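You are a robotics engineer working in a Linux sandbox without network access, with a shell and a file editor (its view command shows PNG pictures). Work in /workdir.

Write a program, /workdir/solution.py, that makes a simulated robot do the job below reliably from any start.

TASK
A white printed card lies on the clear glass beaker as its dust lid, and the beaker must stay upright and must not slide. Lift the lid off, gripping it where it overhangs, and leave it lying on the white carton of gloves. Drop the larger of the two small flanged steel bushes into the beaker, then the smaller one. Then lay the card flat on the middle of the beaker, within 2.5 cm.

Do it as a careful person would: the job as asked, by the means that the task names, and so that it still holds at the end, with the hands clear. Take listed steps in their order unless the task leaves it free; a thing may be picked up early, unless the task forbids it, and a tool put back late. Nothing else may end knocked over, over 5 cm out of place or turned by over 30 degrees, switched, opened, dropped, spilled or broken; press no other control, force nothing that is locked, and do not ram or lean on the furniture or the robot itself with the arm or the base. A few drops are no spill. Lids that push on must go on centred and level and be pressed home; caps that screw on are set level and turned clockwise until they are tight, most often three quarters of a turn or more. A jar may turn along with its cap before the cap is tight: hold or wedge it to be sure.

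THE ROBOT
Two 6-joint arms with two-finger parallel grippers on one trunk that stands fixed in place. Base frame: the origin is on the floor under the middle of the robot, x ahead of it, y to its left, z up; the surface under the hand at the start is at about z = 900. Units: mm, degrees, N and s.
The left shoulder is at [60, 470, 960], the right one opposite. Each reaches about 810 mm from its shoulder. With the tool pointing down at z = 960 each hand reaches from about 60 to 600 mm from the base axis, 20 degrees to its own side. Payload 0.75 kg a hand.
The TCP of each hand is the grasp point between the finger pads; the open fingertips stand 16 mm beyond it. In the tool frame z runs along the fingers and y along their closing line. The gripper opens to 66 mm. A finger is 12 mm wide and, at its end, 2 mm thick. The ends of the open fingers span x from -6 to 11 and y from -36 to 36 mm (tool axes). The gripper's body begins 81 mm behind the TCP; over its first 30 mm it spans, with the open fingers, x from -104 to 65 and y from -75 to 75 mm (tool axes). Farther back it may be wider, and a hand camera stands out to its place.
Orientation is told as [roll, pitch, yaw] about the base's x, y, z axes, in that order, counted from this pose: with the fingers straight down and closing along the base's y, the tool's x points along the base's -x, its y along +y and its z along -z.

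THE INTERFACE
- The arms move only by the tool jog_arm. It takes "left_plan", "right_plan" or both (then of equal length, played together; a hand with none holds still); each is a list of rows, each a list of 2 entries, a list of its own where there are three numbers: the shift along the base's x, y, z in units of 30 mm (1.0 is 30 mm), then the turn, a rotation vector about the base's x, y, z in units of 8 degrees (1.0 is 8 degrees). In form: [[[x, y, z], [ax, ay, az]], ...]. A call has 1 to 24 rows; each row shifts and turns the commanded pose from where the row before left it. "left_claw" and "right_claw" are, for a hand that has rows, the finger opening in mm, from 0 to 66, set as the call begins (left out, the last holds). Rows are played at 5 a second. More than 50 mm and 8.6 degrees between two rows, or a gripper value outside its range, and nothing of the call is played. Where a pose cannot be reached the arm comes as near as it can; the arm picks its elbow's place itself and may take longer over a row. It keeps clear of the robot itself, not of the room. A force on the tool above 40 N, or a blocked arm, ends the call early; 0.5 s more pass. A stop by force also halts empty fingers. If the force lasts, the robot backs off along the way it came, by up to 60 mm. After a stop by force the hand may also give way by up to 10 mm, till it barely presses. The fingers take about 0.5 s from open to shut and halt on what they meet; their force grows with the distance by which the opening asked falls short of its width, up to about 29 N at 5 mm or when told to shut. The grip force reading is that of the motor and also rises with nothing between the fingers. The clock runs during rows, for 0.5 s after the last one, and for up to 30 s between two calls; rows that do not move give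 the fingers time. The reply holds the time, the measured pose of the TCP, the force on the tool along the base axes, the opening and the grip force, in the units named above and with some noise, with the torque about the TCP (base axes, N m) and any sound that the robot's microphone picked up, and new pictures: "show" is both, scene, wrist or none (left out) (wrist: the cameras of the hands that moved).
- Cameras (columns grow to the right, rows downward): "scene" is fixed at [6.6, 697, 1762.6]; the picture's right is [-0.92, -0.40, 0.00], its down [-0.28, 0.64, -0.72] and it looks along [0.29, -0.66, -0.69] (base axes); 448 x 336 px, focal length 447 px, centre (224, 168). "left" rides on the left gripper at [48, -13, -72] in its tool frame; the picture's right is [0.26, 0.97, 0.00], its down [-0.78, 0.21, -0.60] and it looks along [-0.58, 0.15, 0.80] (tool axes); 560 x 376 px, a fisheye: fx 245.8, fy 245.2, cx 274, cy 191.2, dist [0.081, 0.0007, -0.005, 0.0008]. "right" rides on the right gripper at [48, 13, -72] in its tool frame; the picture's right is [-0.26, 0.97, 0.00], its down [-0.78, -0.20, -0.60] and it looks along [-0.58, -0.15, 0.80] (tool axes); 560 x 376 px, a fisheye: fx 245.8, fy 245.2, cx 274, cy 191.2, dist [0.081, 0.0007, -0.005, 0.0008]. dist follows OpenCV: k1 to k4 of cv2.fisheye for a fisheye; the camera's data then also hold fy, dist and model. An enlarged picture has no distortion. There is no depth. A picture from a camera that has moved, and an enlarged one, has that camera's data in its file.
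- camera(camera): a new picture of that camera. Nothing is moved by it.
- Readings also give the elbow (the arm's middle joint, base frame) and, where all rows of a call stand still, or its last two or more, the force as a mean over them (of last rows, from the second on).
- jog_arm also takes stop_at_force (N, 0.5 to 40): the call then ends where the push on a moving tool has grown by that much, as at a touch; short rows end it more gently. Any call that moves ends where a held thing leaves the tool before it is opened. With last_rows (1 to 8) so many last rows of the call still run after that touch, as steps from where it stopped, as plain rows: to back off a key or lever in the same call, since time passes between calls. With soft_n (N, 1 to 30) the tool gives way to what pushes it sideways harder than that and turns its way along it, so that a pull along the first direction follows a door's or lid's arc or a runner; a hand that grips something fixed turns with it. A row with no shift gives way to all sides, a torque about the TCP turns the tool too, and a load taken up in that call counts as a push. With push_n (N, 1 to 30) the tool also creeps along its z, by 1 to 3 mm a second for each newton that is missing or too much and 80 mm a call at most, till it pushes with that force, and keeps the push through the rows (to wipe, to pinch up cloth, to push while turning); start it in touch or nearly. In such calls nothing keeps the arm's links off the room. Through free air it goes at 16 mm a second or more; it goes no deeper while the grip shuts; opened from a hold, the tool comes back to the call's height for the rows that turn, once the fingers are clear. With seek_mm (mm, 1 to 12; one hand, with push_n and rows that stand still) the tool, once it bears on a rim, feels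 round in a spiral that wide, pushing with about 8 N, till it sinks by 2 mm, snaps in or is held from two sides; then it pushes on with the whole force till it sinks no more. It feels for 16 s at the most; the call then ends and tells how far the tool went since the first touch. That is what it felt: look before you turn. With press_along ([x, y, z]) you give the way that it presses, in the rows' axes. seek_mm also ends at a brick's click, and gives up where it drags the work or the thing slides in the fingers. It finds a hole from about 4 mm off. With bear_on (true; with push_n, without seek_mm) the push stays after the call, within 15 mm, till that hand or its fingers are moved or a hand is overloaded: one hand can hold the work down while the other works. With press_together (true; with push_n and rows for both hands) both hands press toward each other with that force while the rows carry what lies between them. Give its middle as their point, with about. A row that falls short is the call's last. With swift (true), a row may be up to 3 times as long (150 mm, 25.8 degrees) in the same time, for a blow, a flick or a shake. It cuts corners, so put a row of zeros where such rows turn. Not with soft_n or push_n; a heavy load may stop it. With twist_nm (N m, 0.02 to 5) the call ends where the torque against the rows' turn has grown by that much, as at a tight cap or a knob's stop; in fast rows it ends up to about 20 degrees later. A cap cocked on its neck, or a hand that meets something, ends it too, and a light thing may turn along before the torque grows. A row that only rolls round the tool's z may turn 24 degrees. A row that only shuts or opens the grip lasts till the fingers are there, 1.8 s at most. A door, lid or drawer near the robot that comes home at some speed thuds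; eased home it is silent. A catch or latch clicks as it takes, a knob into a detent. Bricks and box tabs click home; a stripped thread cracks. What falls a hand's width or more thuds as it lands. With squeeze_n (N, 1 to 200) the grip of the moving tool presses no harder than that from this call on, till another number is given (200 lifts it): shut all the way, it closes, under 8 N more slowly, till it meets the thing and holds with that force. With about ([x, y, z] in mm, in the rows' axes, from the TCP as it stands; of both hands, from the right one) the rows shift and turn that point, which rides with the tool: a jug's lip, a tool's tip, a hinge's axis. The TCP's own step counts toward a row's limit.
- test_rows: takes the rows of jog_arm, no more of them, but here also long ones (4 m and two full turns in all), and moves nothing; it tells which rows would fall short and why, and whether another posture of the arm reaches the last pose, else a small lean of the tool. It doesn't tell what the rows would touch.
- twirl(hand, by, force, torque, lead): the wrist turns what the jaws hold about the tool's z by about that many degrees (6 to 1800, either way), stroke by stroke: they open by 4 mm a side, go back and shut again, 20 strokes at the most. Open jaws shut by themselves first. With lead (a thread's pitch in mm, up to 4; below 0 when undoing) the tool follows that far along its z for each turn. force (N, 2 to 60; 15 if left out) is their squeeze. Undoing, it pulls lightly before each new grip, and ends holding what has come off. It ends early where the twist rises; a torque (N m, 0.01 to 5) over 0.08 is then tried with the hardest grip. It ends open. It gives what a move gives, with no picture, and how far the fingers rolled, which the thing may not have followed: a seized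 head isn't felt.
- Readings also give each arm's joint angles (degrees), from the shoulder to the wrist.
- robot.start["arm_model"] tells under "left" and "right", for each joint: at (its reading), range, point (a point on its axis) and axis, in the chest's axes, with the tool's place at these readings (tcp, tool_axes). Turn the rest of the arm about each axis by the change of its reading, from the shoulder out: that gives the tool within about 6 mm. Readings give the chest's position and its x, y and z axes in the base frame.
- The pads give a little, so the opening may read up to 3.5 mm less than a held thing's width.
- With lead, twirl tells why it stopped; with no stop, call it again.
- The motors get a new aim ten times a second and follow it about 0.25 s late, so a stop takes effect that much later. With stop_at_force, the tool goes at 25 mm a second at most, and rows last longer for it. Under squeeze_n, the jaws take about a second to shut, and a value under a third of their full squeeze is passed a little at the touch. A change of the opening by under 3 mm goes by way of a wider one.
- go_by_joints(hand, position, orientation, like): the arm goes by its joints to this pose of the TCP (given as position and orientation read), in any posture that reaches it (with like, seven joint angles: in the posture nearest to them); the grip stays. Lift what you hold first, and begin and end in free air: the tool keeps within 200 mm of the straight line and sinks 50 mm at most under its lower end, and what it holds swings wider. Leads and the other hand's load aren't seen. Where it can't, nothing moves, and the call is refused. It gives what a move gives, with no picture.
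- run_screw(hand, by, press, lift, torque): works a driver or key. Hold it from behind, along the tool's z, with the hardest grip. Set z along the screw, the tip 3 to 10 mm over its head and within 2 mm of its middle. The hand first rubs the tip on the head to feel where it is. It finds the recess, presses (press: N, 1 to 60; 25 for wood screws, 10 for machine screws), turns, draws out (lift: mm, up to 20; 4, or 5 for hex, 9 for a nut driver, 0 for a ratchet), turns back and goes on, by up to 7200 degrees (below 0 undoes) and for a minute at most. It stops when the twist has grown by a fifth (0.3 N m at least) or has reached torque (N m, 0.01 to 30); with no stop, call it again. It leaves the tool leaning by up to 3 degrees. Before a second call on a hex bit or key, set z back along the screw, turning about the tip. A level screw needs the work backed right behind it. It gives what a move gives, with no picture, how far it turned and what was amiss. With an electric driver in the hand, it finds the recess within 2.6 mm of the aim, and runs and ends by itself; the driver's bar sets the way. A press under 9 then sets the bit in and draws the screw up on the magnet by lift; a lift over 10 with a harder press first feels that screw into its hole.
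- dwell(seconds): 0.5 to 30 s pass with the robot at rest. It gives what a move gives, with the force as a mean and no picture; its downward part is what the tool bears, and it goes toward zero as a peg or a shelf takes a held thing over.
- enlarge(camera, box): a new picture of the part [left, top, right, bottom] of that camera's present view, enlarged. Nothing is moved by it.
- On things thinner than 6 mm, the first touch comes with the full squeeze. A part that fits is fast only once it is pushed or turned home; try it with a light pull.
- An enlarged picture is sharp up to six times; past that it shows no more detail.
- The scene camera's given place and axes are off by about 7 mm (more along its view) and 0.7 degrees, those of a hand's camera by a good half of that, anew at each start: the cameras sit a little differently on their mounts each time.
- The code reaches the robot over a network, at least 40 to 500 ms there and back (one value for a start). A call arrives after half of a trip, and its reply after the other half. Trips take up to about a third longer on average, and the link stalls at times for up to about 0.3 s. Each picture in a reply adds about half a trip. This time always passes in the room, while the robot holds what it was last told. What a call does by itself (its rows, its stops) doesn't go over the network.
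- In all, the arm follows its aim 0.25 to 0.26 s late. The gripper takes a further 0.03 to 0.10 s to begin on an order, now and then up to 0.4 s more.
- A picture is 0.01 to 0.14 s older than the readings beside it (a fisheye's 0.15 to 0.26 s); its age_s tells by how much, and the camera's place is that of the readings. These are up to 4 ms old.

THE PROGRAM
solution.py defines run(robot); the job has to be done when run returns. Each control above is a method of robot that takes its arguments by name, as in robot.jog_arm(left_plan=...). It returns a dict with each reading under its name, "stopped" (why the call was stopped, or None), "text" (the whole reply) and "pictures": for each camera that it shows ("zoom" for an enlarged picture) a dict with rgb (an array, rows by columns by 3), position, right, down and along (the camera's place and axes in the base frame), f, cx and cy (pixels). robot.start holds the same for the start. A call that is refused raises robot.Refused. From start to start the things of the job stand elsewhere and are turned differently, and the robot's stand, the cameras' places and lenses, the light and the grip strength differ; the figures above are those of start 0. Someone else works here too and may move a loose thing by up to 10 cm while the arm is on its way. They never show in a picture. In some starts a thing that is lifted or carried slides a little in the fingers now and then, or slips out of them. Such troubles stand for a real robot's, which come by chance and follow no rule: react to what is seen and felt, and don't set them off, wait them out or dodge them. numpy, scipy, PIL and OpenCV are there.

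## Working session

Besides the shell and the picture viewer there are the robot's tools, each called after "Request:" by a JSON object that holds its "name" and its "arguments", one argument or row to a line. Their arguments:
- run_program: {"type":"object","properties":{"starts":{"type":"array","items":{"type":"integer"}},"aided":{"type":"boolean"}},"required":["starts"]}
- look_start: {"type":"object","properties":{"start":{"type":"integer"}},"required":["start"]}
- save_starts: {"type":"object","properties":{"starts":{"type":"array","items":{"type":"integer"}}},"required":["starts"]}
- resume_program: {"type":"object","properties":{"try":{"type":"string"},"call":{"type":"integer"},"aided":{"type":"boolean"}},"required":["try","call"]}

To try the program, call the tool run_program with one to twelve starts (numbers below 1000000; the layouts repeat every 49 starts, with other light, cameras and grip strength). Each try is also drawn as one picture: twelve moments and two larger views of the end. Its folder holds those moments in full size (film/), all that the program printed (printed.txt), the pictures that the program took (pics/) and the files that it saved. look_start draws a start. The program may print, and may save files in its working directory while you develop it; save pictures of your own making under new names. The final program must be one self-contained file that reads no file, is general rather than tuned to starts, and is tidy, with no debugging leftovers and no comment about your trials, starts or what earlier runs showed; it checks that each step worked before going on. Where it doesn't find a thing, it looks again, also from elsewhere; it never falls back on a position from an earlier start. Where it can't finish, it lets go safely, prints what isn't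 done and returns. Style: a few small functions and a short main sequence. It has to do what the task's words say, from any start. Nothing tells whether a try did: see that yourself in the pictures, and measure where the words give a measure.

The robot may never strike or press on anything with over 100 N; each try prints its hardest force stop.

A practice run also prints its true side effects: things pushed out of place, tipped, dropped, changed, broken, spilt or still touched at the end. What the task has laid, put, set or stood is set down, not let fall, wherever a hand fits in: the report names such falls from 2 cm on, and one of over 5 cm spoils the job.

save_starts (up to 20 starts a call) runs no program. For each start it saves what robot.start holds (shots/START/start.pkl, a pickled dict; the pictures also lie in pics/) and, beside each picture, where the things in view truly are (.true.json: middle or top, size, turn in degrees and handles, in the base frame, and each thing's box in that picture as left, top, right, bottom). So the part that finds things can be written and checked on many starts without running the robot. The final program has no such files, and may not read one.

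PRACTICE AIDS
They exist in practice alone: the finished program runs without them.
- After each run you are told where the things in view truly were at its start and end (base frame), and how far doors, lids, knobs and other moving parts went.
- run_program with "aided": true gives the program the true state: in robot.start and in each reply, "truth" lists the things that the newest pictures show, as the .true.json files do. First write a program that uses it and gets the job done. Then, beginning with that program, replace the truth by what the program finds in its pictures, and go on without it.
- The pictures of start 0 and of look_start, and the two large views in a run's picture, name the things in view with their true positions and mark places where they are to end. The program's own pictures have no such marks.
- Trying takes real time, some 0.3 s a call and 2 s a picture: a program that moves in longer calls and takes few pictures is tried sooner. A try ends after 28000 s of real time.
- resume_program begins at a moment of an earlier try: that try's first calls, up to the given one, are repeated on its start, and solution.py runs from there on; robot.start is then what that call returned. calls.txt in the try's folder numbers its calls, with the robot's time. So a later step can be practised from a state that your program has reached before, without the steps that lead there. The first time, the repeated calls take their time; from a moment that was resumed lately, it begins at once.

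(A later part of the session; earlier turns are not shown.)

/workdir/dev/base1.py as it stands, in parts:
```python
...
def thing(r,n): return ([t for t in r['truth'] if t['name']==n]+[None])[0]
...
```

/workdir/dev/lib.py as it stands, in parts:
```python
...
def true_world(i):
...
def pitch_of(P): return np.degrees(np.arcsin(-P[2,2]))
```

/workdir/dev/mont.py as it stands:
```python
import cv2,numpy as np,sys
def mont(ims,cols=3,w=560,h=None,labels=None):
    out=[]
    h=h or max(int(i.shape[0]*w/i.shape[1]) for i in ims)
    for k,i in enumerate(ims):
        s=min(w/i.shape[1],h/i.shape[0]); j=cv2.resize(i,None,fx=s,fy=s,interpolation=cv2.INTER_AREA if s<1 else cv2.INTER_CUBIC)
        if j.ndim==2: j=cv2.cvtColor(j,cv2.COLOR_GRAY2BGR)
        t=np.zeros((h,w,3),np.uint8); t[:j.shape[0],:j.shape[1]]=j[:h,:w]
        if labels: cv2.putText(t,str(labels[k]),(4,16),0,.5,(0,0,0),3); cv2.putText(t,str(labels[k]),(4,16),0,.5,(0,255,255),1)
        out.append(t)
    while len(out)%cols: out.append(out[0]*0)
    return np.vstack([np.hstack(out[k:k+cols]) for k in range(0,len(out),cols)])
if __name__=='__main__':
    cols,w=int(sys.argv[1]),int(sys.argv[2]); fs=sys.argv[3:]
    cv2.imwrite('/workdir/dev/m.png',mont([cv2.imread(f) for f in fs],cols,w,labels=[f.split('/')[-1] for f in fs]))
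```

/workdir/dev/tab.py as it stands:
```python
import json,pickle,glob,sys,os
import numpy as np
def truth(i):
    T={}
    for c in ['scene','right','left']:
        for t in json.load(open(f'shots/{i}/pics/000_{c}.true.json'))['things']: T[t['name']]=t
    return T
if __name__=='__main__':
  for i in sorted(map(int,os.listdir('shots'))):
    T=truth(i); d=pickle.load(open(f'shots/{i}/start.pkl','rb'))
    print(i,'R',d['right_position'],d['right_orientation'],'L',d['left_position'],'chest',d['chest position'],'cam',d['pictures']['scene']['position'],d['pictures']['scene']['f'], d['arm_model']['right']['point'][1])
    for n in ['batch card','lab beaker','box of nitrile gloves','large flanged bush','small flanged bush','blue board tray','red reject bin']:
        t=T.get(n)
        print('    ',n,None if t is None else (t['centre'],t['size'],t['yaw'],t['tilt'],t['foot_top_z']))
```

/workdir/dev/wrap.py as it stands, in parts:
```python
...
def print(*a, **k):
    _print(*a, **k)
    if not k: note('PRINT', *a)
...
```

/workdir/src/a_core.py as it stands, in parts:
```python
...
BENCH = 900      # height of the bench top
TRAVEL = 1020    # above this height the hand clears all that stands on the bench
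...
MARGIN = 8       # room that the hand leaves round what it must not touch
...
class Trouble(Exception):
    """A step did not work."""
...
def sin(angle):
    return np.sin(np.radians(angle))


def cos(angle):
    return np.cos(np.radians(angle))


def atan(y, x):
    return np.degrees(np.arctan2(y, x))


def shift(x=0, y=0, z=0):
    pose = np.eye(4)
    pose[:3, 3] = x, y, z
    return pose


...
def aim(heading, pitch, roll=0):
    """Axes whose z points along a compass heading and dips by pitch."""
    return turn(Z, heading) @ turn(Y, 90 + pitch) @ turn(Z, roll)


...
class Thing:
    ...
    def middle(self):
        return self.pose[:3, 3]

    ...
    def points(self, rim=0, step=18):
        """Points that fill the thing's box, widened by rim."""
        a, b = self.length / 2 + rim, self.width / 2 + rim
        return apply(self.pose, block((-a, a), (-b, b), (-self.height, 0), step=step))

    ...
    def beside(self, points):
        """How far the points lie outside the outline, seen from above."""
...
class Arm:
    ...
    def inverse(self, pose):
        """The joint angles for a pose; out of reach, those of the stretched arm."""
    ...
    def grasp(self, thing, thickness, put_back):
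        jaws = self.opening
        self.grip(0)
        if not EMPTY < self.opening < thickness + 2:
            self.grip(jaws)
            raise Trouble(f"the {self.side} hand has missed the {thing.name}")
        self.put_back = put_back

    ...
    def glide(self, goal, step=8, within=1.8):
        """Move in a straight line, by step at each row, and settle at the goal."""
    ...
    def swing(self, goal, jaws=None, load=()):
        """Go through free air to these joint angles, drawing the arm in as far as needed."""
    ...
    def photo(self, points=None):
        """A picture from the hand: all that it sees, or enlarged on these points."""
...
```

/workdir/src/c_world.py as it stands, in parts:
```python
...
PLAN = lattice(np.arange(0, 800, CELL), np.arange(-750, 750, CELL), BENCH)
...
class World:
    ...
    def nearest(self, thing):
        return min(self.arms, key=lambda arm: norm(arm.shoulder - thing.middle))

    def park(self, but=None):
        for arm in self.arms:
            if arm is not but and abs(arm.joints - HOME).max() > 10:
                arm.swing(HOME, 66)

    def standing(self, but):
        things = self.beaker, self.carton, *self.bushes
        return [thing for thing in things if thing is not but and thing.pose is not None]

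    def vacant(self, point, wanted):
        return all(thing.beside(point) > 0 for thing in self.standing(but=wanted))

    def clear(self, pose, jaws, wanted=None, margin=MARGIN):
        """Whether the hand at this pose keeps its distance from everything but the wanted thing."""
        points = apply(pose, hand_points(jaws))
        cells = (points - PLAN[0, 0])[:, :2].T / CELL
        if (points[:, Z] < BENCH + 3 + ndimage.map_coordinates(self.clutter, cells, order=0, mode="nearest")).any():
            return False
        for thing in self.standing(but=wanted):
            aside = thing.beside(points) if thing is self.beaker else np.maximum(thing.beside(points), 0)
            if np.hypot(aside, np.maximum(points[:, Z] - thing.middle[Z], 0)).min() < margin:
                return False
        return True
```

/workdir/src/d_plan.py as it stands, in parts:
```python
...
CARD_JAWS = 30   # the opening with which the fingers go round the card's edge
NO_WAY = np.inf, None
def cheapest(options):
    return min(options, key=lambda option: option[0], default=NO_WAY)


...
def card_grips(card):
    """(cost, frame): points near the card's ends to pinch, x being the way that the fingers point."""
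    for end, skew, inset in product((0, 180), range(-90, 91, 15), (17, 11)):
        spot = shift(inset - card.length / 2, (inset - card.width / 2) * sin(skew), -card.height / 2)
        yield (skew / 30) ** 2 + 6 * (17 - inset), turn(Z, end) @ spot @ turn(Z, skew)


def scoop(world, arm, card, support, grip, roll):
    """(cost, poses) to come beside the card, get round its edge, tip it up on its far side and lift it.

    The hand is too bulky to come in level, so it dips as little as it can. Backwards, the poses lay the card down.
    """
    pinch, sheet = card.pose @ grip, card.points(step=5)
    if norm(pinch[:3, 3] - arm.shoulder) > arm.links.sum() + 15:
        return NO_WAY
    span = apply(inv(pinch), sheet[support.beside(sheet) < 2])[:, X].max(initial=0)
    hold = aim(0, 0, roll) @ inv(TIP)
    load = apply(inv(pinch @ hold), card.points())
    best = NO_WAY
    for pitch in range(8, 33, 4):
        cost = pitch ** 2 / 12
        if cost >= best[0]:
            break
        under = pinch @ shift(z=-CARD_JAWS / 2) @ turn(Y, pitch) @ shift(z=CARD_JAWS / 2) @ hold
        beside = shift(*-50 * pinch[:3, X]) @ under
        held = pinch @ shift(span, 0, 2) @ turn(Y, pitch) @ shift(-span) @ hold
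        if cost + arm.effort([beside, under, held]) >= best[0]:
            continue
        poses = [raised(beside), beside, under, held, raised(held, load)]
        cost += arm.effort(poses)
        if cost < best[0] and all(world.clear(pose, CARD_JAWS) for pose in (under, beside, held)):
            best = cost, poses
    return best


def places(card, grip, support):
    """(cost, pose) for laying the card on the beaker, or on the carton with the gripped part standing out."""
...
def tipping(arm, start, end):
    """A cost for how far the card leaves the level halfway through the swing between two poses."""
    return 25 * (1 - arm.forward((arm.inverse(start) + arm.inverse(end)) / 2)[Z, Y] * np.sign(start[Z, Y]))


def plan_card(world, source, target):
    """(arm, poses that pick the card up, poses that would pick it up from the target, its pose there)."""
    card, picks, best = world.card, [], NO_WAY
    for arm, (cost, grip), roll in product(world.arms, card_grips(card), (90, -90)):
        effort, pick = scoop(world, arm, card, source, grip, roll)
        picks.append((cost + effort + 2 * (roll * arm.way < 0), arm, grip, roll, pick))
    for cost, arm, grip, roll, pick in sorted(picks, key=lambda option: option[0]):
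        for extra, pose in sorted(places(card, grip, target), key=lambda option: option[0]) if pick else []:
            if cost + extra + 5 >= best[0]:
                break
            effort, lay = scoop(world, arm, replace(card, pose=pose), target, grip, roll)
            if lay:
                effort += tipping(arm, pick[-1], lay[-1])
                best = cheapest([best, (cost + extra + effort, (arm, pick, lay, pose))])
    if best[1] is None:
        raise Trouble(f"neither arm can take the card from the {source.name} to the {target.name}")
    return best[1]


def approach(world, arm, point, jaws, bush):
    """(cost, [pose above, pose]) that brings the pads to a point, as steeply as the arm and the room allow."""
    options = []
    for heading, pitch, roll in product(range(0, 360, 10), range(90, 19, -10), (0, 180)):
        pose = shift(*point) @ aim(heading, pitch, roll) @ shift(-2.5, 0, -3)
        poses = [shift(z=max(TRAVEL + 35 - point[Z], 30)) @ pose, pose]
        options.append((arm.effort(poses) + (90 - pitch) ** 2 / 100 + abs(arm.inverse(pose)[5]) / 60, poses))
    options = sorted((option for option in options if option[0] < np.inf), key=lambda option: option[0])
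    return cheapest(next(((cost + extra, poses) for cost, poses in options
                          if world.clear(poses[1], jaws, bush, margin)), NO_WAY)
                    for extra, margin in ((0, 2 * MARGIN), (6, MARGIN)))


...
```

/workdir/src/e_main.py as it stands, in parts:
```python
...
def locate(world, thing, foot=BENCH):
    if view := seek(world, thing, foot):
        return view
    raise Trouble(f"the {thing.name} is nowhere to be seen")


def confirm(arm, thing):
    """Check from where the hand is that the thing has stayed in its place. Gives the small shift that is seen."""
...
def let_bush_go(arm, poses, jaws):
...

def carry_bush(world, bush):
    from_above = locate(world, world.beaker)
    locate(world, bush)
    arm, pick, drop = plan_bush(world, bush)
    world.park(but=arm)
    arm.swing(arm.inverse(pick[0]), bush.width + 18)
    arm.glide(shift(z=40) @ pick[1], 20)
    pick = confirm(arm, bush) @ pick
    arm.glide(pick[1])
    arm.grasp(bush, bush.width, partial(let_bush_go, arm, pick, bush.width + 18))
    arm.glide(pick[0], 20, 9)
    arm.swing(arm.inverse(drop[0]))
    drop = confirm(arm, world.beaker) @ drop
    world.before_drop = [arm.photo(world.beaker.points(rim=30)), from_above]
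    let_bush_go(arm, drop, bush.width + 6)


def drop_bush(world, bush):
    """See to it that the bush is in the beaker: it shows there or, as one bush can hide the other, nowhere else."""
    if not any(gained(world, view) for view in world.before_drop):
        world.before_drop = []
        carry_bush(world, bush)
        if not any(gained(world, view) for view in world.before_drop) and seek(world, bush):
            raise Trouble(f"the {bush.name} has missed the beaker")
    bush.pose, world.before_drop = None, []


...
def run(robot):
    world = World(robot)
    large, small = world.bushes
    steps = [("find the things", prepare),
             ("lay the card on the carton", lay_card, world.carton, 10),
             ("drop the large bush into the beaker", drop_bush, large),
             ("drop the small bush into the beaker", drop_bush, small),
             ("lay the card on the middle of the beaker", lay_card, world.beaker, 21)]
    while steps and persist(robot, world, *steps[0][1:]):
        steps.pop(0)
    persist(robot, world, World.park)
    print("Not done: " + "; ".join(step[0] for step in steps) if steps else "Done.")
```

View /workdir/runs/020_start43/film.png

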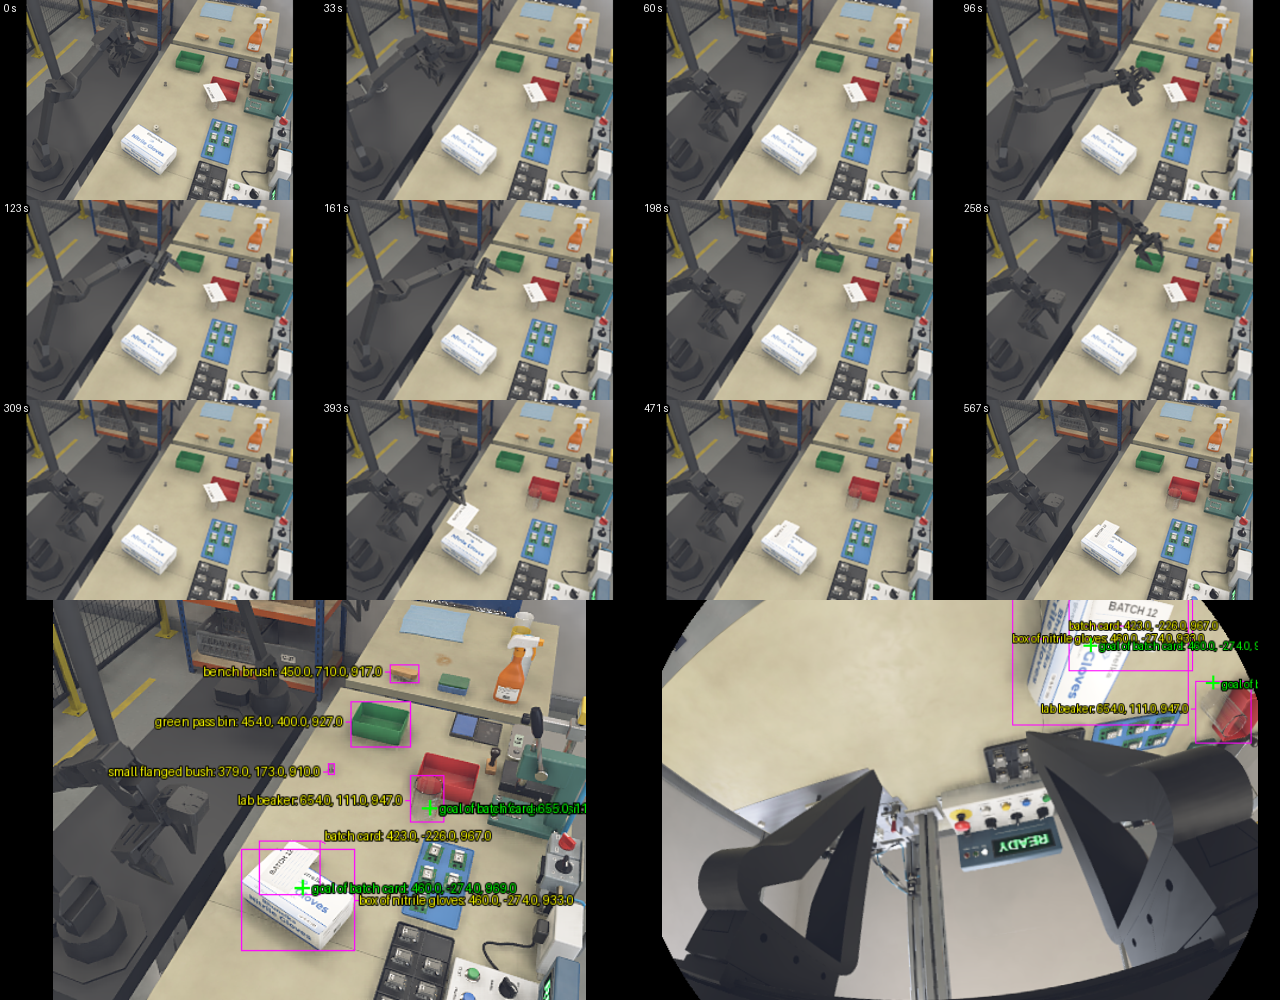

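```bash
cd /workdir && cat dev/lib.py dev/u6.py; ls shots | wc -l; ls runs/020_start43; ls runs/020_start43/pics | tail -4
```

```text
import sys,pickle,time,glob,json,os; sys.path.insert(0,'/workdir/dev')
for f in sorted(glob.glob('/workdir/src/?_*.py')): exec(compile(open(f).read(),f,'exec'))
from tab import truth
from mont import mont
np.set_printoptions(suppress=True,precision=1,linewidth=220)
NAMES={'card':'batch card','beaker':'lab beaker','carton':'box of nitrile gloves','large bush':'large flanged bush','small bush':'small flanged bush'}
class Fake:
    def __init__(s,start): s.start=start
def tp(t): return None if t is None else shift(*t['centre'][:2],t['foot_top_z'][1])@turn(Z,t['yaw'])
def true_world(i):
    T=truth(i); w=World(Fake(pickle.load(open(f'/workdir/shots/{i}/start.pkl','rb'))))
    for t in (w.card,w.carton,*w.bushes): t.pose=tp(T.get(NAMES[t.name]))
    if w.card.pose is not None: w.beaker.pose=w.card.pose@shift(z=-2)
    H=np.zeros(PLAN.shape[:2])
    for n,t in T.items():
        if n in NAMES.values() or 'size' not in t or t['foot_top_z'][1]<905: continue
        th=Thing(n,*t['size'],0,pose=tp(t)); m=th.beside(PLAN)<0; H[m]=np.maximum(H[m],min(60,t['foot_top_z'][1]-900+15))
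    w.clutter=ndimage.grey_dilation(H,7); return w
def load(run):
    L=pickle.load(open(run+'/log.pkl','rb')); w=World(Fake(L['start'])); A={a.side:a for a in w.arms}; V=[]
    for a in w.arms: a.errors=L['cal'][a.side]
    for e in L['views']:
        a=A[e['side']]; a.reply={a.side+'_joint angles':np.insert((e['reading']-CRANK)*[a.way,1,1,a.way,1,a.way],2,0),a.side+'_opening':e['opening']}
        v=View(a,dict(e['pic'],rgb=cv2.imdecode(e['pic']['rgb'],1))); v.tag,v.n,v.e=e['tag'],e['n'],e; v.t={k:e['truth'].get(n) for k,n in NAMES.items()}; V.append(v)
    return w,V
def save(ims,cols=4,w=400,labels=None,h=None): cv2.imwrite('/workdir/dev/m.png',mont([np.ascontiguousarray(np.nan_to_num(i).clip(0,255).astype(np.uint8)[...,::-1] if i.ndim==3 else np.nan_to_num(i).clip(0,255).astype(np.uint8)) for i in ims],cols,w,h,labels))
def pitch_of(P): return np.degrees(np.arcsin(-P[2,2]))
from lib import *
os.chdir('/workdir')
for i in range(int(sys.argv[1]),37,2):
    w=true_world(i); t0=time.time(); out=[]; y0=w.card.pose.copy()
    for s,t in ((w.beaker,w.carton),(w.carton,w.beaker)):
        arm,pick,lay,pose=plan_card(w,s,t)
        a,b=arm.inverse(pick[-1]),arm.inverse(lay[-1])
        tilt=max(np.degrees(np.arccos(arm.forward(a+k*(b-a))[2,1]*np.sign(pick[-1][2,1]))) for k in np.linspace(0,1,20))
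        inset=-w.card.beside((pick[2]@TIP@shift(y=-15*np.sign(pick[2][2,1])))[:3,3])
        out.append('%s p%.0f/%.0f i%.0f t%.0f c%.0f'%(arm.side[0],pitch_of(pick[2]),pitch_of(lay[2]),inset,tilt,norm((pose-t.pose)[:2,3]))); w.card.pose=pose
    d=inv(y0)@pose
    print(i,*out,'y%.0f %.0fs'%(atan(d[1,0],d[0,0]),time.time()-t0),flush=True)
37
calls.txt
film
film.png
pics
printed.txt
solution.py
202_zoom.json
202_zoom.png
207_zoom.json
207_zoom.png
```

Request:
{"name": "save_starts", "arguments": {
  "starts": [37,38,39,40,41,42,43,44,45,46,47,48]
}}

```text
shots/37: start.pkl, pics/000_scene.true.json, pics/000_right.true.json, pics/000_left.true.json
shots/38: start.pkl, pics/000_scene.true.json, pics/000_right.true.json, pics/000_left.true.json
shots/39: start.pkl, pics/000_scene.true.json, pics/000_right.true.json, pics/000_left.true.json
shots/40: start.pkl, pics/000_scene.true.json, pics/000_right.true.json, pics/000_left.true.json
shots/41: start.pkl, pics/000_scene.true.json, pics/000_right.true.json, pics/000_left.true.json
shots/42: start.pkl, pics/000_scene.true.json, pics/000_right.true.json, pics/000_left.true.json
shots/43: start.pkl, pics/000_scene.true.json, pics/000_right.true.json, pics/000_left.true.json
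shots/44: start.pkl, pics/000_scene.true.json, pics/000_right.true.json, pics/000_left.true.json
shots/45: start.pkl, pics/000_scene.true.json, pics/000_right.true.json, pics/000_left.true.json
shots/46: start.pkl, pics/000_scene.true.json, pics/000_right.true.json, pics/000_left.true.json
shots/47: start.pkl, pics/000_scene.true.json, pics/000_right.true.json, pics/000_left.true.json
shots/48: start.pkl, pics/000_scene.true.json, pics/000_right.true.json, pics/000_left.true.json
```

```bash
cd /workdir && cat dev/tab.py | head -30; cat > dev/x1.py <<'E'
from lib import *
os.chdir('/workdir')
for i in range(int(sys.argv[1]),49,2):
    w=true_world(i); out=[]
    for b in w.bushes:
        if b.pose is None: out.append('none'); continue
        for arm in w.arms:
            c,p=approach(w,arm,[*b.middle[:2],BENCH+19],b.width+18,b)
            d=[approach(w,arm,w.beaker.middle+[0,0,o],b.width+6,b) for o in (0,)]
            out.append('%s%s %3.0f@%2.0f r%3.0f|%3.0f@%2.0f r%3.0f'%(b.name[0],arm.side[0],c,pitch_of(p[1]) if p else 0,norm((b.middle-arm.shoulder)[:2]),d[0][0],pitch_of(d[0][1][1]) if d[0][1] else 0,norm((w.beaker.middle-arm.shoulder)[:2])))
    print('%2d'%i,*out,flush=True,sep='  ')
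print(w.arms[0].links,w.arms[0].shoulder, w.arms[0].robot.start['arm_model']['right']['range'])
E
cd dev; (python x1.py 0 > /tmp/a.txt & python x1.py 1 > /tmp/b.txt; wait); sort -n /tmp/a.txt /tmp/b.txt
```

```text
import json,pickle,glob,sys,os
import numpy as np
def truth(i):
    T={}
    for c in ['scene','right','left']:
        for t in json.load(open(f'shots/{i}/pics/000_{c}.true.json'))['things']: T[t['name']]=t
    return T
if __name__=='__main__':
  for i in sorted(map(int,os.listdir('shots'))):
    T=truth(i); d=pickle.load(open(f'shots/{i}/start.pkl','rb'))
    print(i,'R',d['right_position'],d['right_orientation'],'L',d['left_position'],'chest',d['chest position'],'cam',d['pictures']['scene']['position'],d['pictures']['scene']['f'], d['arm_model']['right']['point'][1])
    for n in ['batch card','lab beaker','box of nitrile gloves','large flanged bush','small flanged bush','blue board tray','red reject bin']:
        t=T.get(n)
        print('    ',n,None if t is None else (t['centre'],t['size'],t['yaw'],t['tilt'],t['foot_top_z']))
 0  lr   1@80 r504|inf@ 0 r619  ll   4@70 r538|inf@ 0 r656  sr   4@70 r549|inf@ 0 r619  sl   1@80 r485|inf@ 0 r656
[305.8 300.  199.8] [  60.1 -469.8  959.8] [[-175.0, 175.0], [-104.0, 70.0], [0.0, 0.0], [2.0, 178.0], [-175.0, 175.0], [-105.0, 126.0], [-175.0, 175.0]]
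[305.8 300.1 199.8] [  60. -470.  960.] [[-175.0, 175.0], [-104.0, 70.0], [0.0, 0.0], [2.0, 178.0], [-175.0, 175.0], [-105.0, 126.0], [-175.0, 175.0]]
 1  lr   0@90 r442|inf@ 0 r564  ll   9@60 r575|inf@ 0 r642  sr   5@70 r536| 14@70 r564  sl   8@70 r565|inf@ 0 r642
 2  lr   2@80 r507|inf@ 0 r574  ll   9@60 r579|inf@ 0 r651  sr   1@80 r502| 19@70 r574  sl   2@80 r511|inf@ 0 r651
 3  lr  16@50 r622|inf@ 0 r702  ll  16@60 r605|inf@ 0 r631  sr inf@ 0 r757|inf@ 0 r702  sl   0@90 r362|inf@ 0 r631
 4  lr  16@50 r621|inf@ 0 r730  ll   2@80 r511|inf@ 0 r673  sr   6@70 r558|inf@ 0 r730  sl  18@50 r617|inf@ 0 r673
 5  lr  11@60 r598|inf@ 0 r602  ll   9@60 r576|inf@ 0 r726  sr   0@90 r469|inf@ 0 r602  sl  14@60 r607|inf@ 0 r726
 6  lr  11@60 r597|inf@ 0 r660  ll   5@70 r549|inf@ 0 r603  sr inf@ 0 r841|inf@ 0 r660  sl   0@90 r214|inf@ 0 r603
 7  lr   0@90 r377|inf@ 0 r571  ll  17@50 r631|inf@ 0 r648  sr   0@90 r416| 17@70 r571  sl  19@50 r639|inf@ 0 r648
 8  lr   0@90 r401|inf@ 0 r671  ll  28@40 r672|inf@ 0 r720  sr  12@60 r601|inf@ 0 r671  sl  23@50 r651|inf@ 0 r720
 9  lr   0@90 r447|inf@ 0 r570  ll  17@50 r633|inf@ 0 r648  sr  17@50 r606| 17@70 r570  sl   4@70 r527|inf@ 0 r648
10  lr   9@60 r579|inf@ 0 r908  ll   0@90 r445|inf@ 0 r594  sr inf@ 0 r750|inf@ 0 r908  sl   0@90 r310|inf@ 0 r594
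11  lr   0@90 r406|inf@ 0 r669  ll  28@40 r669|inf@ 0 r663  sr  10@60 r593|inf@ 0 r669  sl   0@90 r445|inf@ 0 r663
12  lr   1@80 r486|inf@ 0 r645  ll  17@50 r632|inf@ 0 r715  sr  17@50 r631|inf@ 0 r645  sl   0@90 r451|inf@ 0 r715
13  lr   4@70 r542|inf@ 0 r737  ll inf@ 0 r718|inf@ 0 r670  sr  29@40 r678|inf@ 0 r737  sl  10@60 r595|inf@ 0 r670
14  lr   0@90 r422|inf@ 0 r600  ll  17@50 r632|inf@ 0 r729  sr   4@70 r540|inf@ 0 r600  sl   9@60 r580|inf@ 0 r729
15  lr   2@80 r499|inf@ 0 r565  ll   5@70 r523|inf@ 0 r642  sr   6@70 r523| 14@70 r565  sl  12@70 r535|inf@ 0 r642
16  lr   1@90 r327|inf@ 0 r597  ll inf@ 0 r697|inf@ 0 r759  sr  14@60 r607|inf@ 0 r597  sl  12@60 r602|inf@ 0 r759
17  lr   1@90 r478|inf@ 0 r659  ll   9@60 r582|inf@ 0 r699  sr   4@70 r540|inf@ 0 r659  sl   1@80 r479|inf@ 0 r699
18  lr   0@90 r471|inf@ 0 r603  ll   9@60 r583|inf@ 0 r677  sr   1@80 r505|inf@ 0 r603  sl  29@40 r664|inf@ 0 r677
19  lr   9@60 r571|inf@ 0 r726  ll   0@90 r435|inf@ 0 r586  sr  27@40 r659|inf@ 0 r726  sl   0@90 r404|inf@ 0 r586
20  lr   0@90 r443|inf@ 0 r666  ll  17@50 r629|inf@ 0 r610  sr  10@60 r595|inf@ 0 r666  sl   0@90 r473|inf@ 0 r610
21  lr   0@90 r465|inf@ 0 r676  ll  12@60 r602|inf@ 0 r675  sr   2@80 r513|inf@ 0 r676  sl   4@70 r533|inf@ 0 r675
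22  lr   3@80 r518|inf@ 0 r711  ll   9@60 r577|inf@ 0 r661  sr   1@80 r485|inf@ 0 r711  sl  17@50 r629|inf@ 0 r661
23  lr   0@90 r427|inf@ 0 r546  ll  29@40 r673|inf@ 0 r727  sr  23@50 r650| 10@70 r546  sl   0@90 r373|inf@ 0 r727
24  lr   0@90 r407|inf@ 0 r700  ll  13@60 r604|inf@ 0 r661  sr  16@50 r619|inf@ 0 r700  sl   0@90 r414|inf@ 0 r661
25  lr   4@70 r535|inf@ 0 r663  ll   0@90 r466|inf@ 0 r605  sr  19@50 r641|inf@ 0 r663  sl   1@80 r499|inf@ 0 r605
26  lr   7@70 r562|inf@ 0 r636  ll   4@70 r529|inf@ 0 r674  sr  16@50 r617|inf@ 0 r636  sl   0@90 r457|inf@ 0 r674
27  lr   0@90 r462| 25@80 r539  ll   9@60 r571|inf@ 0 r722  sr   9@60 r574| 10@70 r539  sl   0@90 r451|inf@ 0 r722
28  lr   9@60 r567|inf@ 0 r643  ll   9@60 r587|inf@ 0 r638  sr   1@80 r491|inf@ 0 r643  sl   9@60 r572|inf@ 0 r638
29  lr   0@90 r350|inf@ 0 r647  ll  30@40 r683|inf@ 0 r645  sr   9@60 r571|inf@ 0 r647  sl   0@90 r464|inf@ 0 r645
30  lr  11@60 r598|inf@ 0 r829  ll   4@70 r526|inf@ 0 r601  sr  29@40 r674|inf@ 0 r829  sl   0@90 r347|inf@ 0 r601
31  lr   0@90 r370|inf@ 0 r668  ll  28@40 r675|inf@ 0 r595  sr   1@80 r482|inf@ 0 r668  sl  16@50 r628|inf@ 0 r595
32  lr inf@ 0 r733|inf@ 0 r705  ll   0@90 r379|inf@ 0 r556  sr  27@40 r661|inf@ 0 r705  sl   0@90 r423| 11@70 r556
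33  lr   1@80 r493|inf@ 0 r716  ll   8@70 r565|inf@ 0 r675  sr  27@40 r660|inf@ 0 r716  sl   1@80 r508|inf@ 0 r675
34  lr   4@70 r533|inf@ 0 r669  ll   4@70 r536|inf@ 0 r630  sr  11@60 r568|inf@ 0 r669  sl  10@60 r563|inf@ 0 r630
35  lr  10@60 r590|inf@ 0 r844  ll   1@80 r504|inf@ 0 r556  sr inf@ 0 r780|inf@ 0 r844  sl   0@90 r436| 12@70 r556
36  lr   4@70 r549|inf@ 0 r712  ll  17@50 r632|inf@ 0 r607  sr  10@60 r593|inf@ 0 r712  sl   1@80 r508|inf@ 0 r607
37  lr  17@50 r614|inf@ 0 r610  ll   7@70 r563|inf@ 0 r682  sr   4@70 r544|inf@ 0 r610  sl   9@60 r580|inf@ 0 r682
38  lr   4@70 r530| 29@80 r541  ll  27@40 r669|inf@ 0 r804  sr  27@40 r665| 10@70 r541  sl   9@70 r566|inf@ 0 r804
39  lr  16@60 r609|inf@ 0 r632  ll  19@50 r617|inf@ 0 r731  sr  17@50 r636|inf@ 0 r632  sl   1@80 r502|inf@ 0 r731
40  lr  10@60 r593|inf@ 0 r691  ll   0@90 r422|inf@ 0 r585  sr  29@40 r678|inf@ 0 r691  sl   1@80 r505|inf@ 0 r585
41  lr   6@70 r560|inf@ 0 r732  ll   1@80 r507|inf@ 0 r617  sr  27@40 r658|inf@ 0 r732  sl   7@70 r560|inf@ 0 r617
42  lr inf@ 0 r720|inf@ 0 r847  ll   4@70 r550|inf@ 0 r706  sr inf@ 0 r820|inf@ 0 r847  sl   2@80 r514|inf@ 0 r706
43  lr   5@70 r507|inf@ 0 r832  ll inf@ 0 r720|inf@ 0 r694  sr inf@ 0 r718|inf@ 0 r832  sl   0@90 r436|inf@ 0 r694
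44  lr   4@70 r490|inf@ 0 r572  ll  31@40 r655|inf@ 0 r649  sr   0@90 r404| 17@70 r572  sl  17@50 r634|inf@ 0 r649
45  lr   0@90 r413|inf@ 0 r648  ll inf@ 0 r701|inf@ 0 r662  sr  17@50 r633|inf@ 0 r648  sl   0@90 r452|inf@ 0 r662
46  lr   1@80 r499|inf@ 0 r605  ll   7@70 r563|inf@ 0 r646  sr   9@60 r576|inf@ 0 r605  sl   3@80 r520|inf@ 0 r646
47  lr   1@80 r494|inf@ 0 r721  ll  28@40 r675|inf@ 0 r605  sr inf@ 0 r702|inf@ 0 r721  sl   0@90 r360|inf@ 0 r605
48  lr   0@90 r428|inf@ 0 r584  ll   9@60 r580|inf@ 0 r703  sr  11@60 r597|inf@ 0 r584  sl   1@80 r496|inf@ 0 r703
```

```bash
cd /workdir && cp -r src src_020 && python - <<'E'
def sub(f,old,new):
    s=open(f).read(); assert s.count(old)==1,(f,old); open(f,'w').write(s.replace(old,new))
f='src/c_world.py'
sub(f,"""    def vacant(self, point, wanted):
        return all(thing.beside(point) > 0 for thing in self.standing(but=wanted))

    def clear(self, pose, jaws, wanted=None, margin=MARGIN):""","""    def vacant(self, point, wanted, room=0):
        return all(thing.beside(point) > room for thing in self.standing(but=wanted))

    def clear(self, pose, jaws, wanted, margin=MARGIN):""")
sub(f,"""        for thing in self.standing(but=wanted):
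            aside""","""        for thing in self.standing(but=wanted) + ([] if wanted is self.card else [self.card]):
            aside""")
f='src/d_plan.py'
sub(f,"world.clear(pose, CARD_JAWS) for","world.clear(pose, CARD_JAWS, world.card) for")
sub(f,'''def plan_card(world''','''def crowding(card, bushes):
    """A cost for the card's lying in the way of picking up a bush."""
    return sum(max(70 - card.beside(bush.middle), 0) for bush in bushes if bush.pose is not None)


def plan_card(world''')
sub(f,"""            effort, lay = scoop(world, arm, replace(card, pose=pose), target, grip, roll)
            if lay:
                effort += tipping(arm, pick[-1], lay[-1])
""","""            laid = replace(card, pose=pose)
            effort, lay = scoop(world, arm, laid, target, grip, roll)
            if lay:
                effort += tipping(arm, pick[-1], lay[-1]) + crowding(laid, world.bushes)
""")
s=open(f).read(); i=s.index('def approach(')
s=s[:i]+'''def approach(world, arm, bush, jaws, *points):
    """(cost, [pose above, pose] for each point) that bring the pads there in one attitude, as steep as can be."""
    options = []
    for heading, pitch, roll in product(range(0, 360, 10), range(90, 19, -10), (0, 180)):
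        attitude = aim(heading, pitch, roll) @ shift(-2.5, 0, -3)
        poses = [shift(x, y, level) @ attitude for x, y, z in points for level in (max(TRAVEL + 35, z + 30), z)]
        options.append((arm.effort(poses) + (90 - pitch) ** 2 / 100 + abs(arm.inverse(poses[1])[5]) / 60, poses))
    options = sorted((option for option in options if option[0] < np.inf), key=lambda option: option[0])
    return cheapest(next(((cost + extra, poses) for cost, poses in options
                          if all(world.clear(pose, jaws, bush, margin) for pose in poses[1::2])), NO_WAY)
                    for extra, margin in ((0, 2 * MARGIN), (6, MARGIN)))


def stoop(world, arm, bush, *spots):
    """The approach to the bush as it stands on these spots of the bench."""
    return approach(world, arm, bush, bush.width + 18, *([x, y, BENCH + 19] for x, y, _ in spots))


def plan_drop(world, bush):
    """(arm, poses that pick the bush up, poses that bring it into the beaker's mouth), or None."""
    options = []
    for arm in world.arms:
        cost, pick = stoop(world, arm, bush, bush.middle)
        for over in (0, 15, 30):
            effort, drop = approach(world, arm, bush, bush.width + 6, world.beaker.middle + [0, 0, over])
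            if pick and drop:
                options.append((cost + effort + over, (arm, pick, drop)))
    return cheapest(options)[1]


def plan_relay(world, bush):
    """(arm, poses that pick the bush up, poses that stand it within the other arm's reach, its middle there)."""
    giver, options = world.nearest(bush), []
    taker = next(arm for arm in world.arms if arm is not giver)
    for ahead, across in product((0, 50), range(50, 351, 50)):
        spot = bush.middle + [ahead, across * giver.way, 0]
        if world.vacant(spot, bush, room=50):
            cost, poses = stoop(world, giver, bush, bush.middle, spot)
            effort, pick = stoop(world, taker, bush, spot)
            if poses and pick:
                options.append((cost + effort, (giver, poses[:2], poses[2:], spot)))
    if not options or world.nearest(world.beaker) is giver:
        raise Trouble(f"the arms cannot take the {bush.name} to the beaker")
    return cheapest(options)[1]


'''
open(f,'w').write(s)
f='src/e_main.py'
s=open(f).read(); i=s.index('def carry_bush('); j=s.index('def drop_bush(')
s=s[:i]+'''def pick_bush_up(world, arm, bush, poses):
    world.park(but=arm)
    arm.swing(arm.inverse(poses[0]), bush.width + 18)
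    arm.glide(shift(z=40) @ poses[1], 20)
    above, down = confirm(arm, bush) @ poses
    arm.glide(down)
    arm.grasp(bush, bush.width, partial(let_bush_go, arm, (above, down), bush.width + 18))
    arm.glide(above, 20, 9)


def relay_bush(world, bush):
    """Pass the bush to the other arm by way of the bench."""
    arm, pick, stand, spot = plan_relay(world, bush)
    pick_bush_up(world, arm, bush, pick)
    let_bush_go(arm, stand, bush.width + 18)
    bush.pose = shift(*spot)
    locate(world, bush)


def carry_bush(world, bush):
    from_above = locate(world, world.beaker)
    locate(world, bush)
    if not plan_drop(world, bush):
        relay_bush(world, bush)
    if not (plan := plan_drop(world, bush)):
        raise Trouble(f"neither arm can take the {bush.name} to the beaker")
    arm, pick, drop = plan
    pick_bush_up(world, arm, bush, pick)
    arm.swing(arm.inverse(drop[0]))
    drop = confirm(arm, world.beaker) @ drop
    world.before_drop = [arm.photo(world.beaker.points(rim=30)), from_above]
    let_bush_go(arm, drop, bush.width + 6)


'''+s[j:]
open(f,'w').write(s)
E
cat > dev/x2.py <<'E'
from lib import *
os.chdir('/workdir')
rng=np.random.default_rng(int(sys.argv[1]))
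for i in range(int(sys.argv[1]),49,2):
    w=true_world(i); out=[]
    arm,pick,lay,pose=plan_card(w,w.beaker,w.carton); w.card.pose=pose
    out.append('%s p%.0f/%.0f c%.0f near%.0f'%(arm.side[0],pitch_of(pick[2]),pitch_of(lay[2]),norm((pose-w.carton.pose)[:2,3]),min(w.card.beside(b.middle) for b in w.bushes)))
    def go(b):
        p=plan_drop(w,b)
        if p: return '%s%.0f/%.0f+%.0f'%(p[0].side[0],pitch_of(p[1][1]),pitch_of(p[2][1]),p[2][1][2,3]-995)
        try: a,pk,st,spot=plan_relay(w,b)
        except Trouble: return 'FAIL%s'%b.middle[:2]
        old=b.pose; b.pose=shift(*spot); p=plan_drop(w,b); b.pose=old
        return 'RELAY%s%.0f%s'%(spot[:2],pitch_of(pk[1]),'' if p else 'FAIL')
    out+= [go(b) for b in w.bushes]
    print(i,*out,flush=True)
E
cd dev; (timeout 560 python x2.py 0 > /tmp/a.txt & timeout 560 python x2.py 1 > /tmp/b.txt; wait); sort -n /tmp/a.txt /tmp/b.txt
```

```text
0 r p8/12 c29 near293 r80/50+19 r70/50+19
1 r p8/12 c32 near252 r90/70+19 r70/70+4
2 r p8/12 c35 near171 r80/60+19 r80/70+4
3 r p8/12 c33 near218 l60/50+19 l90/50+19
4 r p8/12 c36 near265 l80/40+19 l50/40+19
5 r p8/12 c35 near150 r60/60+19 r90/60+19
6 l p8/12 c28 near127 l70/60+19 l90/60+19
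7 r p8/12 c29 near79 r90/60+19 r90/70+4
8 r p8/12 c29 near161 r90/40+19 r60/40+19
9 r p8/12 c32 near120 r90/60+19 r50/70+4
10 l p8/12 c28 near233 l90/60+19 l90/60+19
11 r p8/12 c26 near147 r90/40+19 l90/40+19
12 r p8/12 c29 near107 r80/50+19 r50/50+19
13 r p8/12 c25 near175 r70/20+29 l60/40+19
14 r p20/12 c28 near125 r90/60+19 r70/60+19
15 r p8/12 c34 near185 r80/70+19 r70/70+4
16 r p8/12 c36 near78 r90/60+19 r60/60+19
17 r p8/12 c32 near94 r90/40+19 r70/40+19
18 r p8/12 c28 near131 r90/60+19 r80/60+19
19 l p8/12 c32 near291 l90/60+19 l90/60+19
20 r p8/12 c33 near133 r90/40+19 l90/60+19
21 r p8/12 c31 near227 r90/40+19 r80/40+19
22 r p8/12 c35 near252 l60/40+19 r80/30+19
23 r p8/12 c25 near85 r90/70+19 r50/70+4
24 r p8/12 c30 near182 l60/40+19 l90/40+19
25 r p8/12 c27 near359 l90/60+19 l80/60+19
26 r p12/12 c29 near230 r70/50+19 l90/40+19
27 r p8/12 c27 near261 r90/70+19 r60/70+4
28 r p8/12 c32 near166 l60/50+19 r80/50+19
29 r p8/12 c30 near165 r90/50+19 l90/50+19
30 l p8/12 c35 near198 l70/60+19 l90/60+19
31 r p8/12 c29 near92 r90/40+19 l50/60+19
32 r p8/12 c46 near309 l90/70+19 l90/70+4
33 r p8/12 c31 near226 l70/40+19 l80/40+19
34 l p8/12 c32 near90 l70/50+19 l60/50+19
35 l p8/12 c73 near147 l80/70+19 l90/70+4
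36 r p8/12 c33 near132 l50/60+19 l80/60+19
37 r p8/12 c26 near338 r50/60+19 r70/60+19
38 r p8/12 c31 near162 r70/70+19 r40/70+4
39 r p8/12 c32 near320 r60/50+19 r50/50+19
40 l p8/12 c33 near215 l90/60+19 l80/60+19
41 r p8/12 c30 near243 l80/50+19 l70/50+19
42 l p8/12 c77 near208 l70/30+19 l80/30+19
43 l p8/12 c44 near31 FAIL[ 444. -139.] l90/30+19
44 r p8/12 c33 near149 r70/60+19 r90/70+4
45 r p8/12 c42 near48 r90/50+19 l90/40+19
46 r p8/12 c28 near151 r80/60+19 r60/60+19
47 r p8/12 c25 near212 l40/60+19 l90/60+19
48 r p8/12 c30 near135 r90/60+19 r60/60+19
```

```bash
cd /workdir && cat > dev/x3.py <<'E'
from lib import *
os.chdir('/workdir')
w=true_world(43); card=w.card; b=w.bushes[0]; R,L=w.arms
res=[]
for arm,(cost,grip),roll in product(w.arms,card_grips(card),(90,-90)):
    e,pick=scoop(w,arm,card,w.beaker,grip,roll)
    if not pick: continue
    for extra,pose in places(card,grip,w.carton):
        laid=replace(card,pose=pose); e2,lay=scoop(w,arm,laid,w.carton,grip,roll)
        if lay: res.append((round(laid.beside(b.middle)),arm.side,round(cost),round(e),round(extra),round(e2),pose[:2,3].round(),round(atan(pose[1,0],pose[0,0])),pose))
res.sort(key=lambda r:-r[0])
print(len(res))
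last=1e9
for r in res:
    c=sum(r[2:6])
    if c<last:
        last=c; old=card.pose; card.pose=r[-1]; s=stoop(w,R,b,b.middle); card.pose=old
        print(r[:-1],c,'right',s[0],s[1] and (pitch_of(s[1][1]),R.inverse(s[1][1])))
for y in (-139,-120,-100,-89,-60,-39,11,61):
  for x in (400,444):
    print(x,y,[(round(c,1),p and round(pitch_of(p[1]))) for c,p in (stoop(w,a,b,[x,y,0]) for a in w.arms)], stoop(w,R,b,b.middle,[x,y,0])[0])
E
cd dev; python x3.py
```

```text
34
(62, 'left', 0, 10, 88, 19, array([ 388., -230.]), 126) 117 right 16.65089673230287 (np.float64(79.99999999999999), array([ 39.2,  37. ,  69.6,   3.9,  64. , 157.8]))
(42, 'left', 42, 5, 43, 15, array([ 404., -237.]), 62) 105 right inf None
(37, 'left', 42, 5, 11, 23, array([ 430., -245.]), 62) 81 right 9.7864844565793 (np.float64(79.99999999999999), array([ 37.9,  38.4,  67.4,   7.3,  66.9, 135.5]))
(35, 'left', 6, 5, 52, 16, array([ 405., -229.]), 64) 79 right inf None
(32, 'left', 36, 5, 9, 23, array([ 443., -238.]), 103) 73 right 24.37828644728168 (np.float64(49.999999999999986), array([ 55.4,  45.7,  63.3, -40.7,  78.9, 106.4]))
(31, 'left', 2, 6, 12, 23, array([ 443., -234.]), 85) 43 right inf None
(26, 'left', 0, 5, 14, 23, array([ 442., -232.]), 103) 42 right inf None
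400 -139 [(np.float64(0.9), 90), (inf, None)] 7.720986152918227
444 -139 [(np.float64(5.3), 70), (inf, None)] 5.348438820762125
400 -120 [(np.float64(1.9), 80), (np.float64(28.9), 40)] 5.348438820762125
444 -120 [(np.float64(5.4), 80), (inf, None)] 7.283203800201887
400 -100 [(np.float64(1.2), 80), (np.float64(27.8), 40)] 5.539671893100336
444 -100 [(np.float64(6.1), 70), (np.float64(32.4), 40)] 12.991340185717087
400 -89 [(np.float64(1.6), 80), (np.float64(25.2), 50)] 6.866785432289108
444 -89 [(np.float64(4.1), 70), (np.float64(28.6), 40)] 16.68430470408248
400 -60 [(np.float64(4.0), 70), (np.float64(16.6), 50)] 14.450254042628856
444 -60 [(np.float64(7.0), 70), (np.float64(25.7), 50)] 24.361467367329034
400 -39 [(np.float64(4.4), 70), (np.float64(16.5), 50)] 21.762986800631964
444 -39 [(np.float64(9.0), 60), (np.float64(18.0), 50)] inf
400 11 [(np.float64(9.5), 60), (np.float64(9.1), 60)] inf
444 11 [(np.float64(16.4), 50), (np.float64(10.9), 60)] inf
400 61 [(np.float64(16.7), 50), (np.float64(4.0), 70)] inf
444 61 [(np.float64(26.3), 50), (np.float64(6.8), 70)] inf
```

```bash
cd /workdir && python - <<'E'
def sub(f,old,new):
    s=open(f).read(); assert s.count(old)==1,(f,old); open(f,'w').write(s.replace(old,new))
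f='src/c_world.py'
sub(f,"def standing(self, but):","def standing(self, but=None):")
sub(f,'''    def clear(self, pose, jaws, wanted, margin=MARGIN):
        """Whether the hand at this pose keeps its distance from everything but the wanted thing."""''',
'''    def clear(self, pose, jaws, things, margin=MARGIN):
        """Whether the hand at this pose keeps its distance from the clutter and from these things."""''')
sub(f,"        for thing in self.standing(but=wanted) + ([] if wanted is self.card else [self.card]):\n","        for thing in things:\n")
f='src/d_plan.py'
sub(f,"world.clear(pose, CARD_JAWS, world.card) for","world.clear(pose, CARD_JAWS, world.standing()) for")
sub(f,"def approach(world, arm, bush, jaws, *points):","def approach(world, arm, points, jaws, obstacles):")
sub(f,"world.clear(pose, jaws, bush, margin)","world.clear(pose, jaws, obstacles, margin)")
sub(f,"""    return approach(world, arm, bush, bush.width + 18, *([x, y, BENCH + 19] for x, y, _ in spots))
""","""    points = [(x, y, BENCH + 19) for x, y, _ in spots]
    return approach(world, arm, points, bush.width + 18, [world.card, *world.standing(but=bush)])
""")
sub(f,"""            effort, drop = approach(world, arm, bush, bush.width + 6, world.beaker.middle + [0, 0, over])
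""","""            mouth = world.beaker.middle + [0, 0, over]
            effort, drop = approach(world, arm, [mouth], bush.width + 6, world.standing(but=bush))
""")
sub(f,"""    for ahead, across in product((0, 50), range(50, 351, 50)):
        spot = bush.middle + [ahead, across * giver.way, 0]
""","""    front = min(thing.middle[X] for thing in world.standing())
    for ahead, across in product(range(0, 121, 40), range(50, 301, 50)):
        spot = np.array([front + ahead, bush.middle[Y] + across * giver.way, bush.middle[Z]])
""")
f='src/e_main.py'
s=open(f).read(); i=s.index('def relay_bush('); j=s.index('def drop_bush(')
s=s[:i]+'''def bring_near(world, *bushes):
    """Where no one arm reaches both a bush and the beaker, pass the bush to the other arm by way of the bench."""
    for bush in bushes:
        locate(world, bush)
        if not plan_drop(world, bush):
            arm, pick, stand, spot = plan_relay(world, bush)
            pick_bush_up(world, arm, bush, pick)
            let_bush_go(arm, stand, bush.width + 18)
            bush.pose = shift(*spot)
            locate(world, bush)
            if not plan_drop(world, bush):
                raise Trouble(f"the {bush.name} is still out of reach")


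def carry_bush(world, bush):
    from_above = locate(world, world.beaker)
    bring_near(world, bush)
    arm, pick, drop = plan_drop(world, bush)
    pick_bush_up(world, arm, bush, pick)
    arm.swing(arm.inverse(drop[0]))
    drop = confirm(arm, world.beaker) @ drop
    world.before_drop = [arm.photo(world.beaker.points(rim=30)), from_above]
    let_bush_go(arm, drop, bush.width + 6)


'''+s[j:]
open(f,'w').write(s)
sub(f,"""             ("lay the card on the carton",""","""             ("bring the bushes within reach", bring_near, large, small),
             ("lay the card on the carton",""")
E
cat > dev/x2.py <<'E'
from lib import *
os.chdir('/workdir')
for i in eval(sys.argv[1]):
    w=true_world(i); out=[]
    def go(b):
        t0=time.time(); p=plan_drop(w,b)
        if p: return '%s%.0f/%.0f+%.0f(%.1fs)'%(p[0].side[0],pitch_of(p[1][1]),pitch_of(p[2][1]),p[2][1][2,3]-995,time.time()-t0)
        try: a,pk,st,spot=plan_relay(w,b)
        except Trouble: return 'FAIL%s'%b.middle[:2]
        b.pose=shift(*spot); p=plan_drop(w,b)
        return 'RELAY%s%.0f%s %s %s(%.1fs)'%(spot[:2],pitch_of(pk[1]),'' if p else 'FAIL',a.inverse(pk[1]),a.inverse(st[1]),time.time()-t0)
    out+= [go(b) for b in w.bushes]
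    arm,pick,lay,pose=plan_card(w,w.beaker,w.carton); w.card.pose=pose
    out.append('%s p%.0f/%.0f c%.0f near%.0f'%(arm.side[0],pitch_of(pick[2]),pitch_of(lay[2]),norm((pose-w.carton.pose)[:2,3]),min(w.card.beside(b.middle) for b in w.bushes)))
    out+= [go(b) for b in w.bushes]
    print(i,*out,flush=True)
E
cd dev; (timeout 560 python x2.py "range(0,49,2)" > /tmp/a.txt & timeout 560 python x2.py "range(1,49,2)" > /tmp/b.txt; wait); sort -n /tmp/a.txt /tmp/b.txt | grep -E "RELAY|FAIL|^(13|44|45|39) "; cat /tmp/a.txt /tmp/b.txt | wc -l
```

```text
13 r70/20+29(0.7s) l50/40+19(0.7s) r p8/12 c25 near175 r70/20+29(0.7s) l60/40+19(0.7s)
39 r50/50+19(0.7s) r50/50+19(0.7s) r p8/12 c32 near320 r60/50+19(0.7s) r50/50+19(0.7s)
43 RELAY[379. -89.]70 [ 47.8  38.7  68.4 -20.2  66.4  74.9] [ 57.6  38.8  68.3 -20.9  69.8  84.4](6.9s) l90/30+19(0.7s) l p8/12 c63 near71 l50/30+19(0.7s) l90/30+19(0.7s)
44 r70/60+19(0.8s) r90/70+4(0.8s) r p8/12 c33 near149 r70/60+19(0.8s) r90/70+4(0.7s)
45 r90/50+19(0.7s) l90/40+19(0.7s) r p8/12 c42 near48 r90/50+19(0.7s) l90/40+19(0.7s)
49
```

```bash
cd /workdir && cat > dev/x4.py <<'E'
from lib import *
os.chdir('/workdir')
for i in eval(sys.argv[1]):
    rng=np.random.default_rng(i); w=true_world(i); out=[]
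    def go(b):
        old=b.pose
        if plan_drop(w,b): return '.'
        try: a,pk,st,spot=plan_relay(w,b)
        except Trouble: return 'F'
        b.pose=shift(*spot); p=plan_drop(w,b); b.pose=old
        return 'R' if p else 'f'
    if i==43: w.bushes[0].pose=shift(379,-89,922)
    arm,pick,lay,pose=plan_card(w,w.beaker,w.carton); w.card.pose=pose
    front=min(t.middle[0] for t in w.standing())-30
    def moved(t):
        while 1:
            a=rng.uniform(0,360); d=rng.uniform(50,100); p=shift(d*cos(a),d*sin(a))@t.pose
            c=replace(t,pose=p).beside(PLAN)<0
            if p[0,3]>front and w.vacant(p[:3,3],t,t.width/2+15) and w.clutter[c].max()==0: return p
    b=w.bushes[0]; old=b.pose
    for k in range(5):
        b.pose=moved(b); r=go(b)
        out.append(r if r in '.R' else r+'%s be%.0f ca%.0f cd%.0f sb%.0f r%.0f l%.0f'%(b.middle[:2],*(t.beside(b.middle) for t in (w.beaker,w.carton,w.card,w.bushes[1])),*(norm((b.middle-a.shoulder)[:2]) for a in w.arms))); b.pose=old
    out.append('|'); b=w.beaker; old=b.pose
    for k in range(3):
        b.pose=moved(b); r=go(w.bushes[0])+go(w.bushes[1])
        ps=[x.pose for x in w.bushes]
        for x in w.bushes: x.pose=None
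        try: plan_card(w,w.carton,w.beaker); r+='.'
        except Trouble: r+='F'
        for x,p in zip(w.bushes,ps): x.pose=p
        out.append(r if 'F' not in r.upper() else r+'%s lb%.0f sb%.0f r%.0f l%.0f'%(b.middle[:2],*(b.beside(x.middle) for x in w.bushes),*(norm((b.middle-a.shoulder)[:2]) for a in w.arms))); b.pose=old
    print(i,*out,flush=True)
E
cd dev; export OMP_NUM_THREADS=1; (python x4.py "range(0,49,2)" > /tmp/a.txt 2>&1 & python x4.py "range(1,49,2)" > /tmp/b.txt 2>&1; wait); sort -n /tmp/a.txt /tmp/b.txt | grep -E "[RFf]"; cat /tmp/a.txt /tmp/b.txt | wc -l
```

```text
4 . . . . . | ... ... Ff.[674.6  24.3] lb269 sb234 r789 l759
13 . . . . . | R.. R.. ...
43 . R R . F[ 419.4 -154.3] be320 ca44 cd9 sb321 r478 l720 | ... ... ...
49
```

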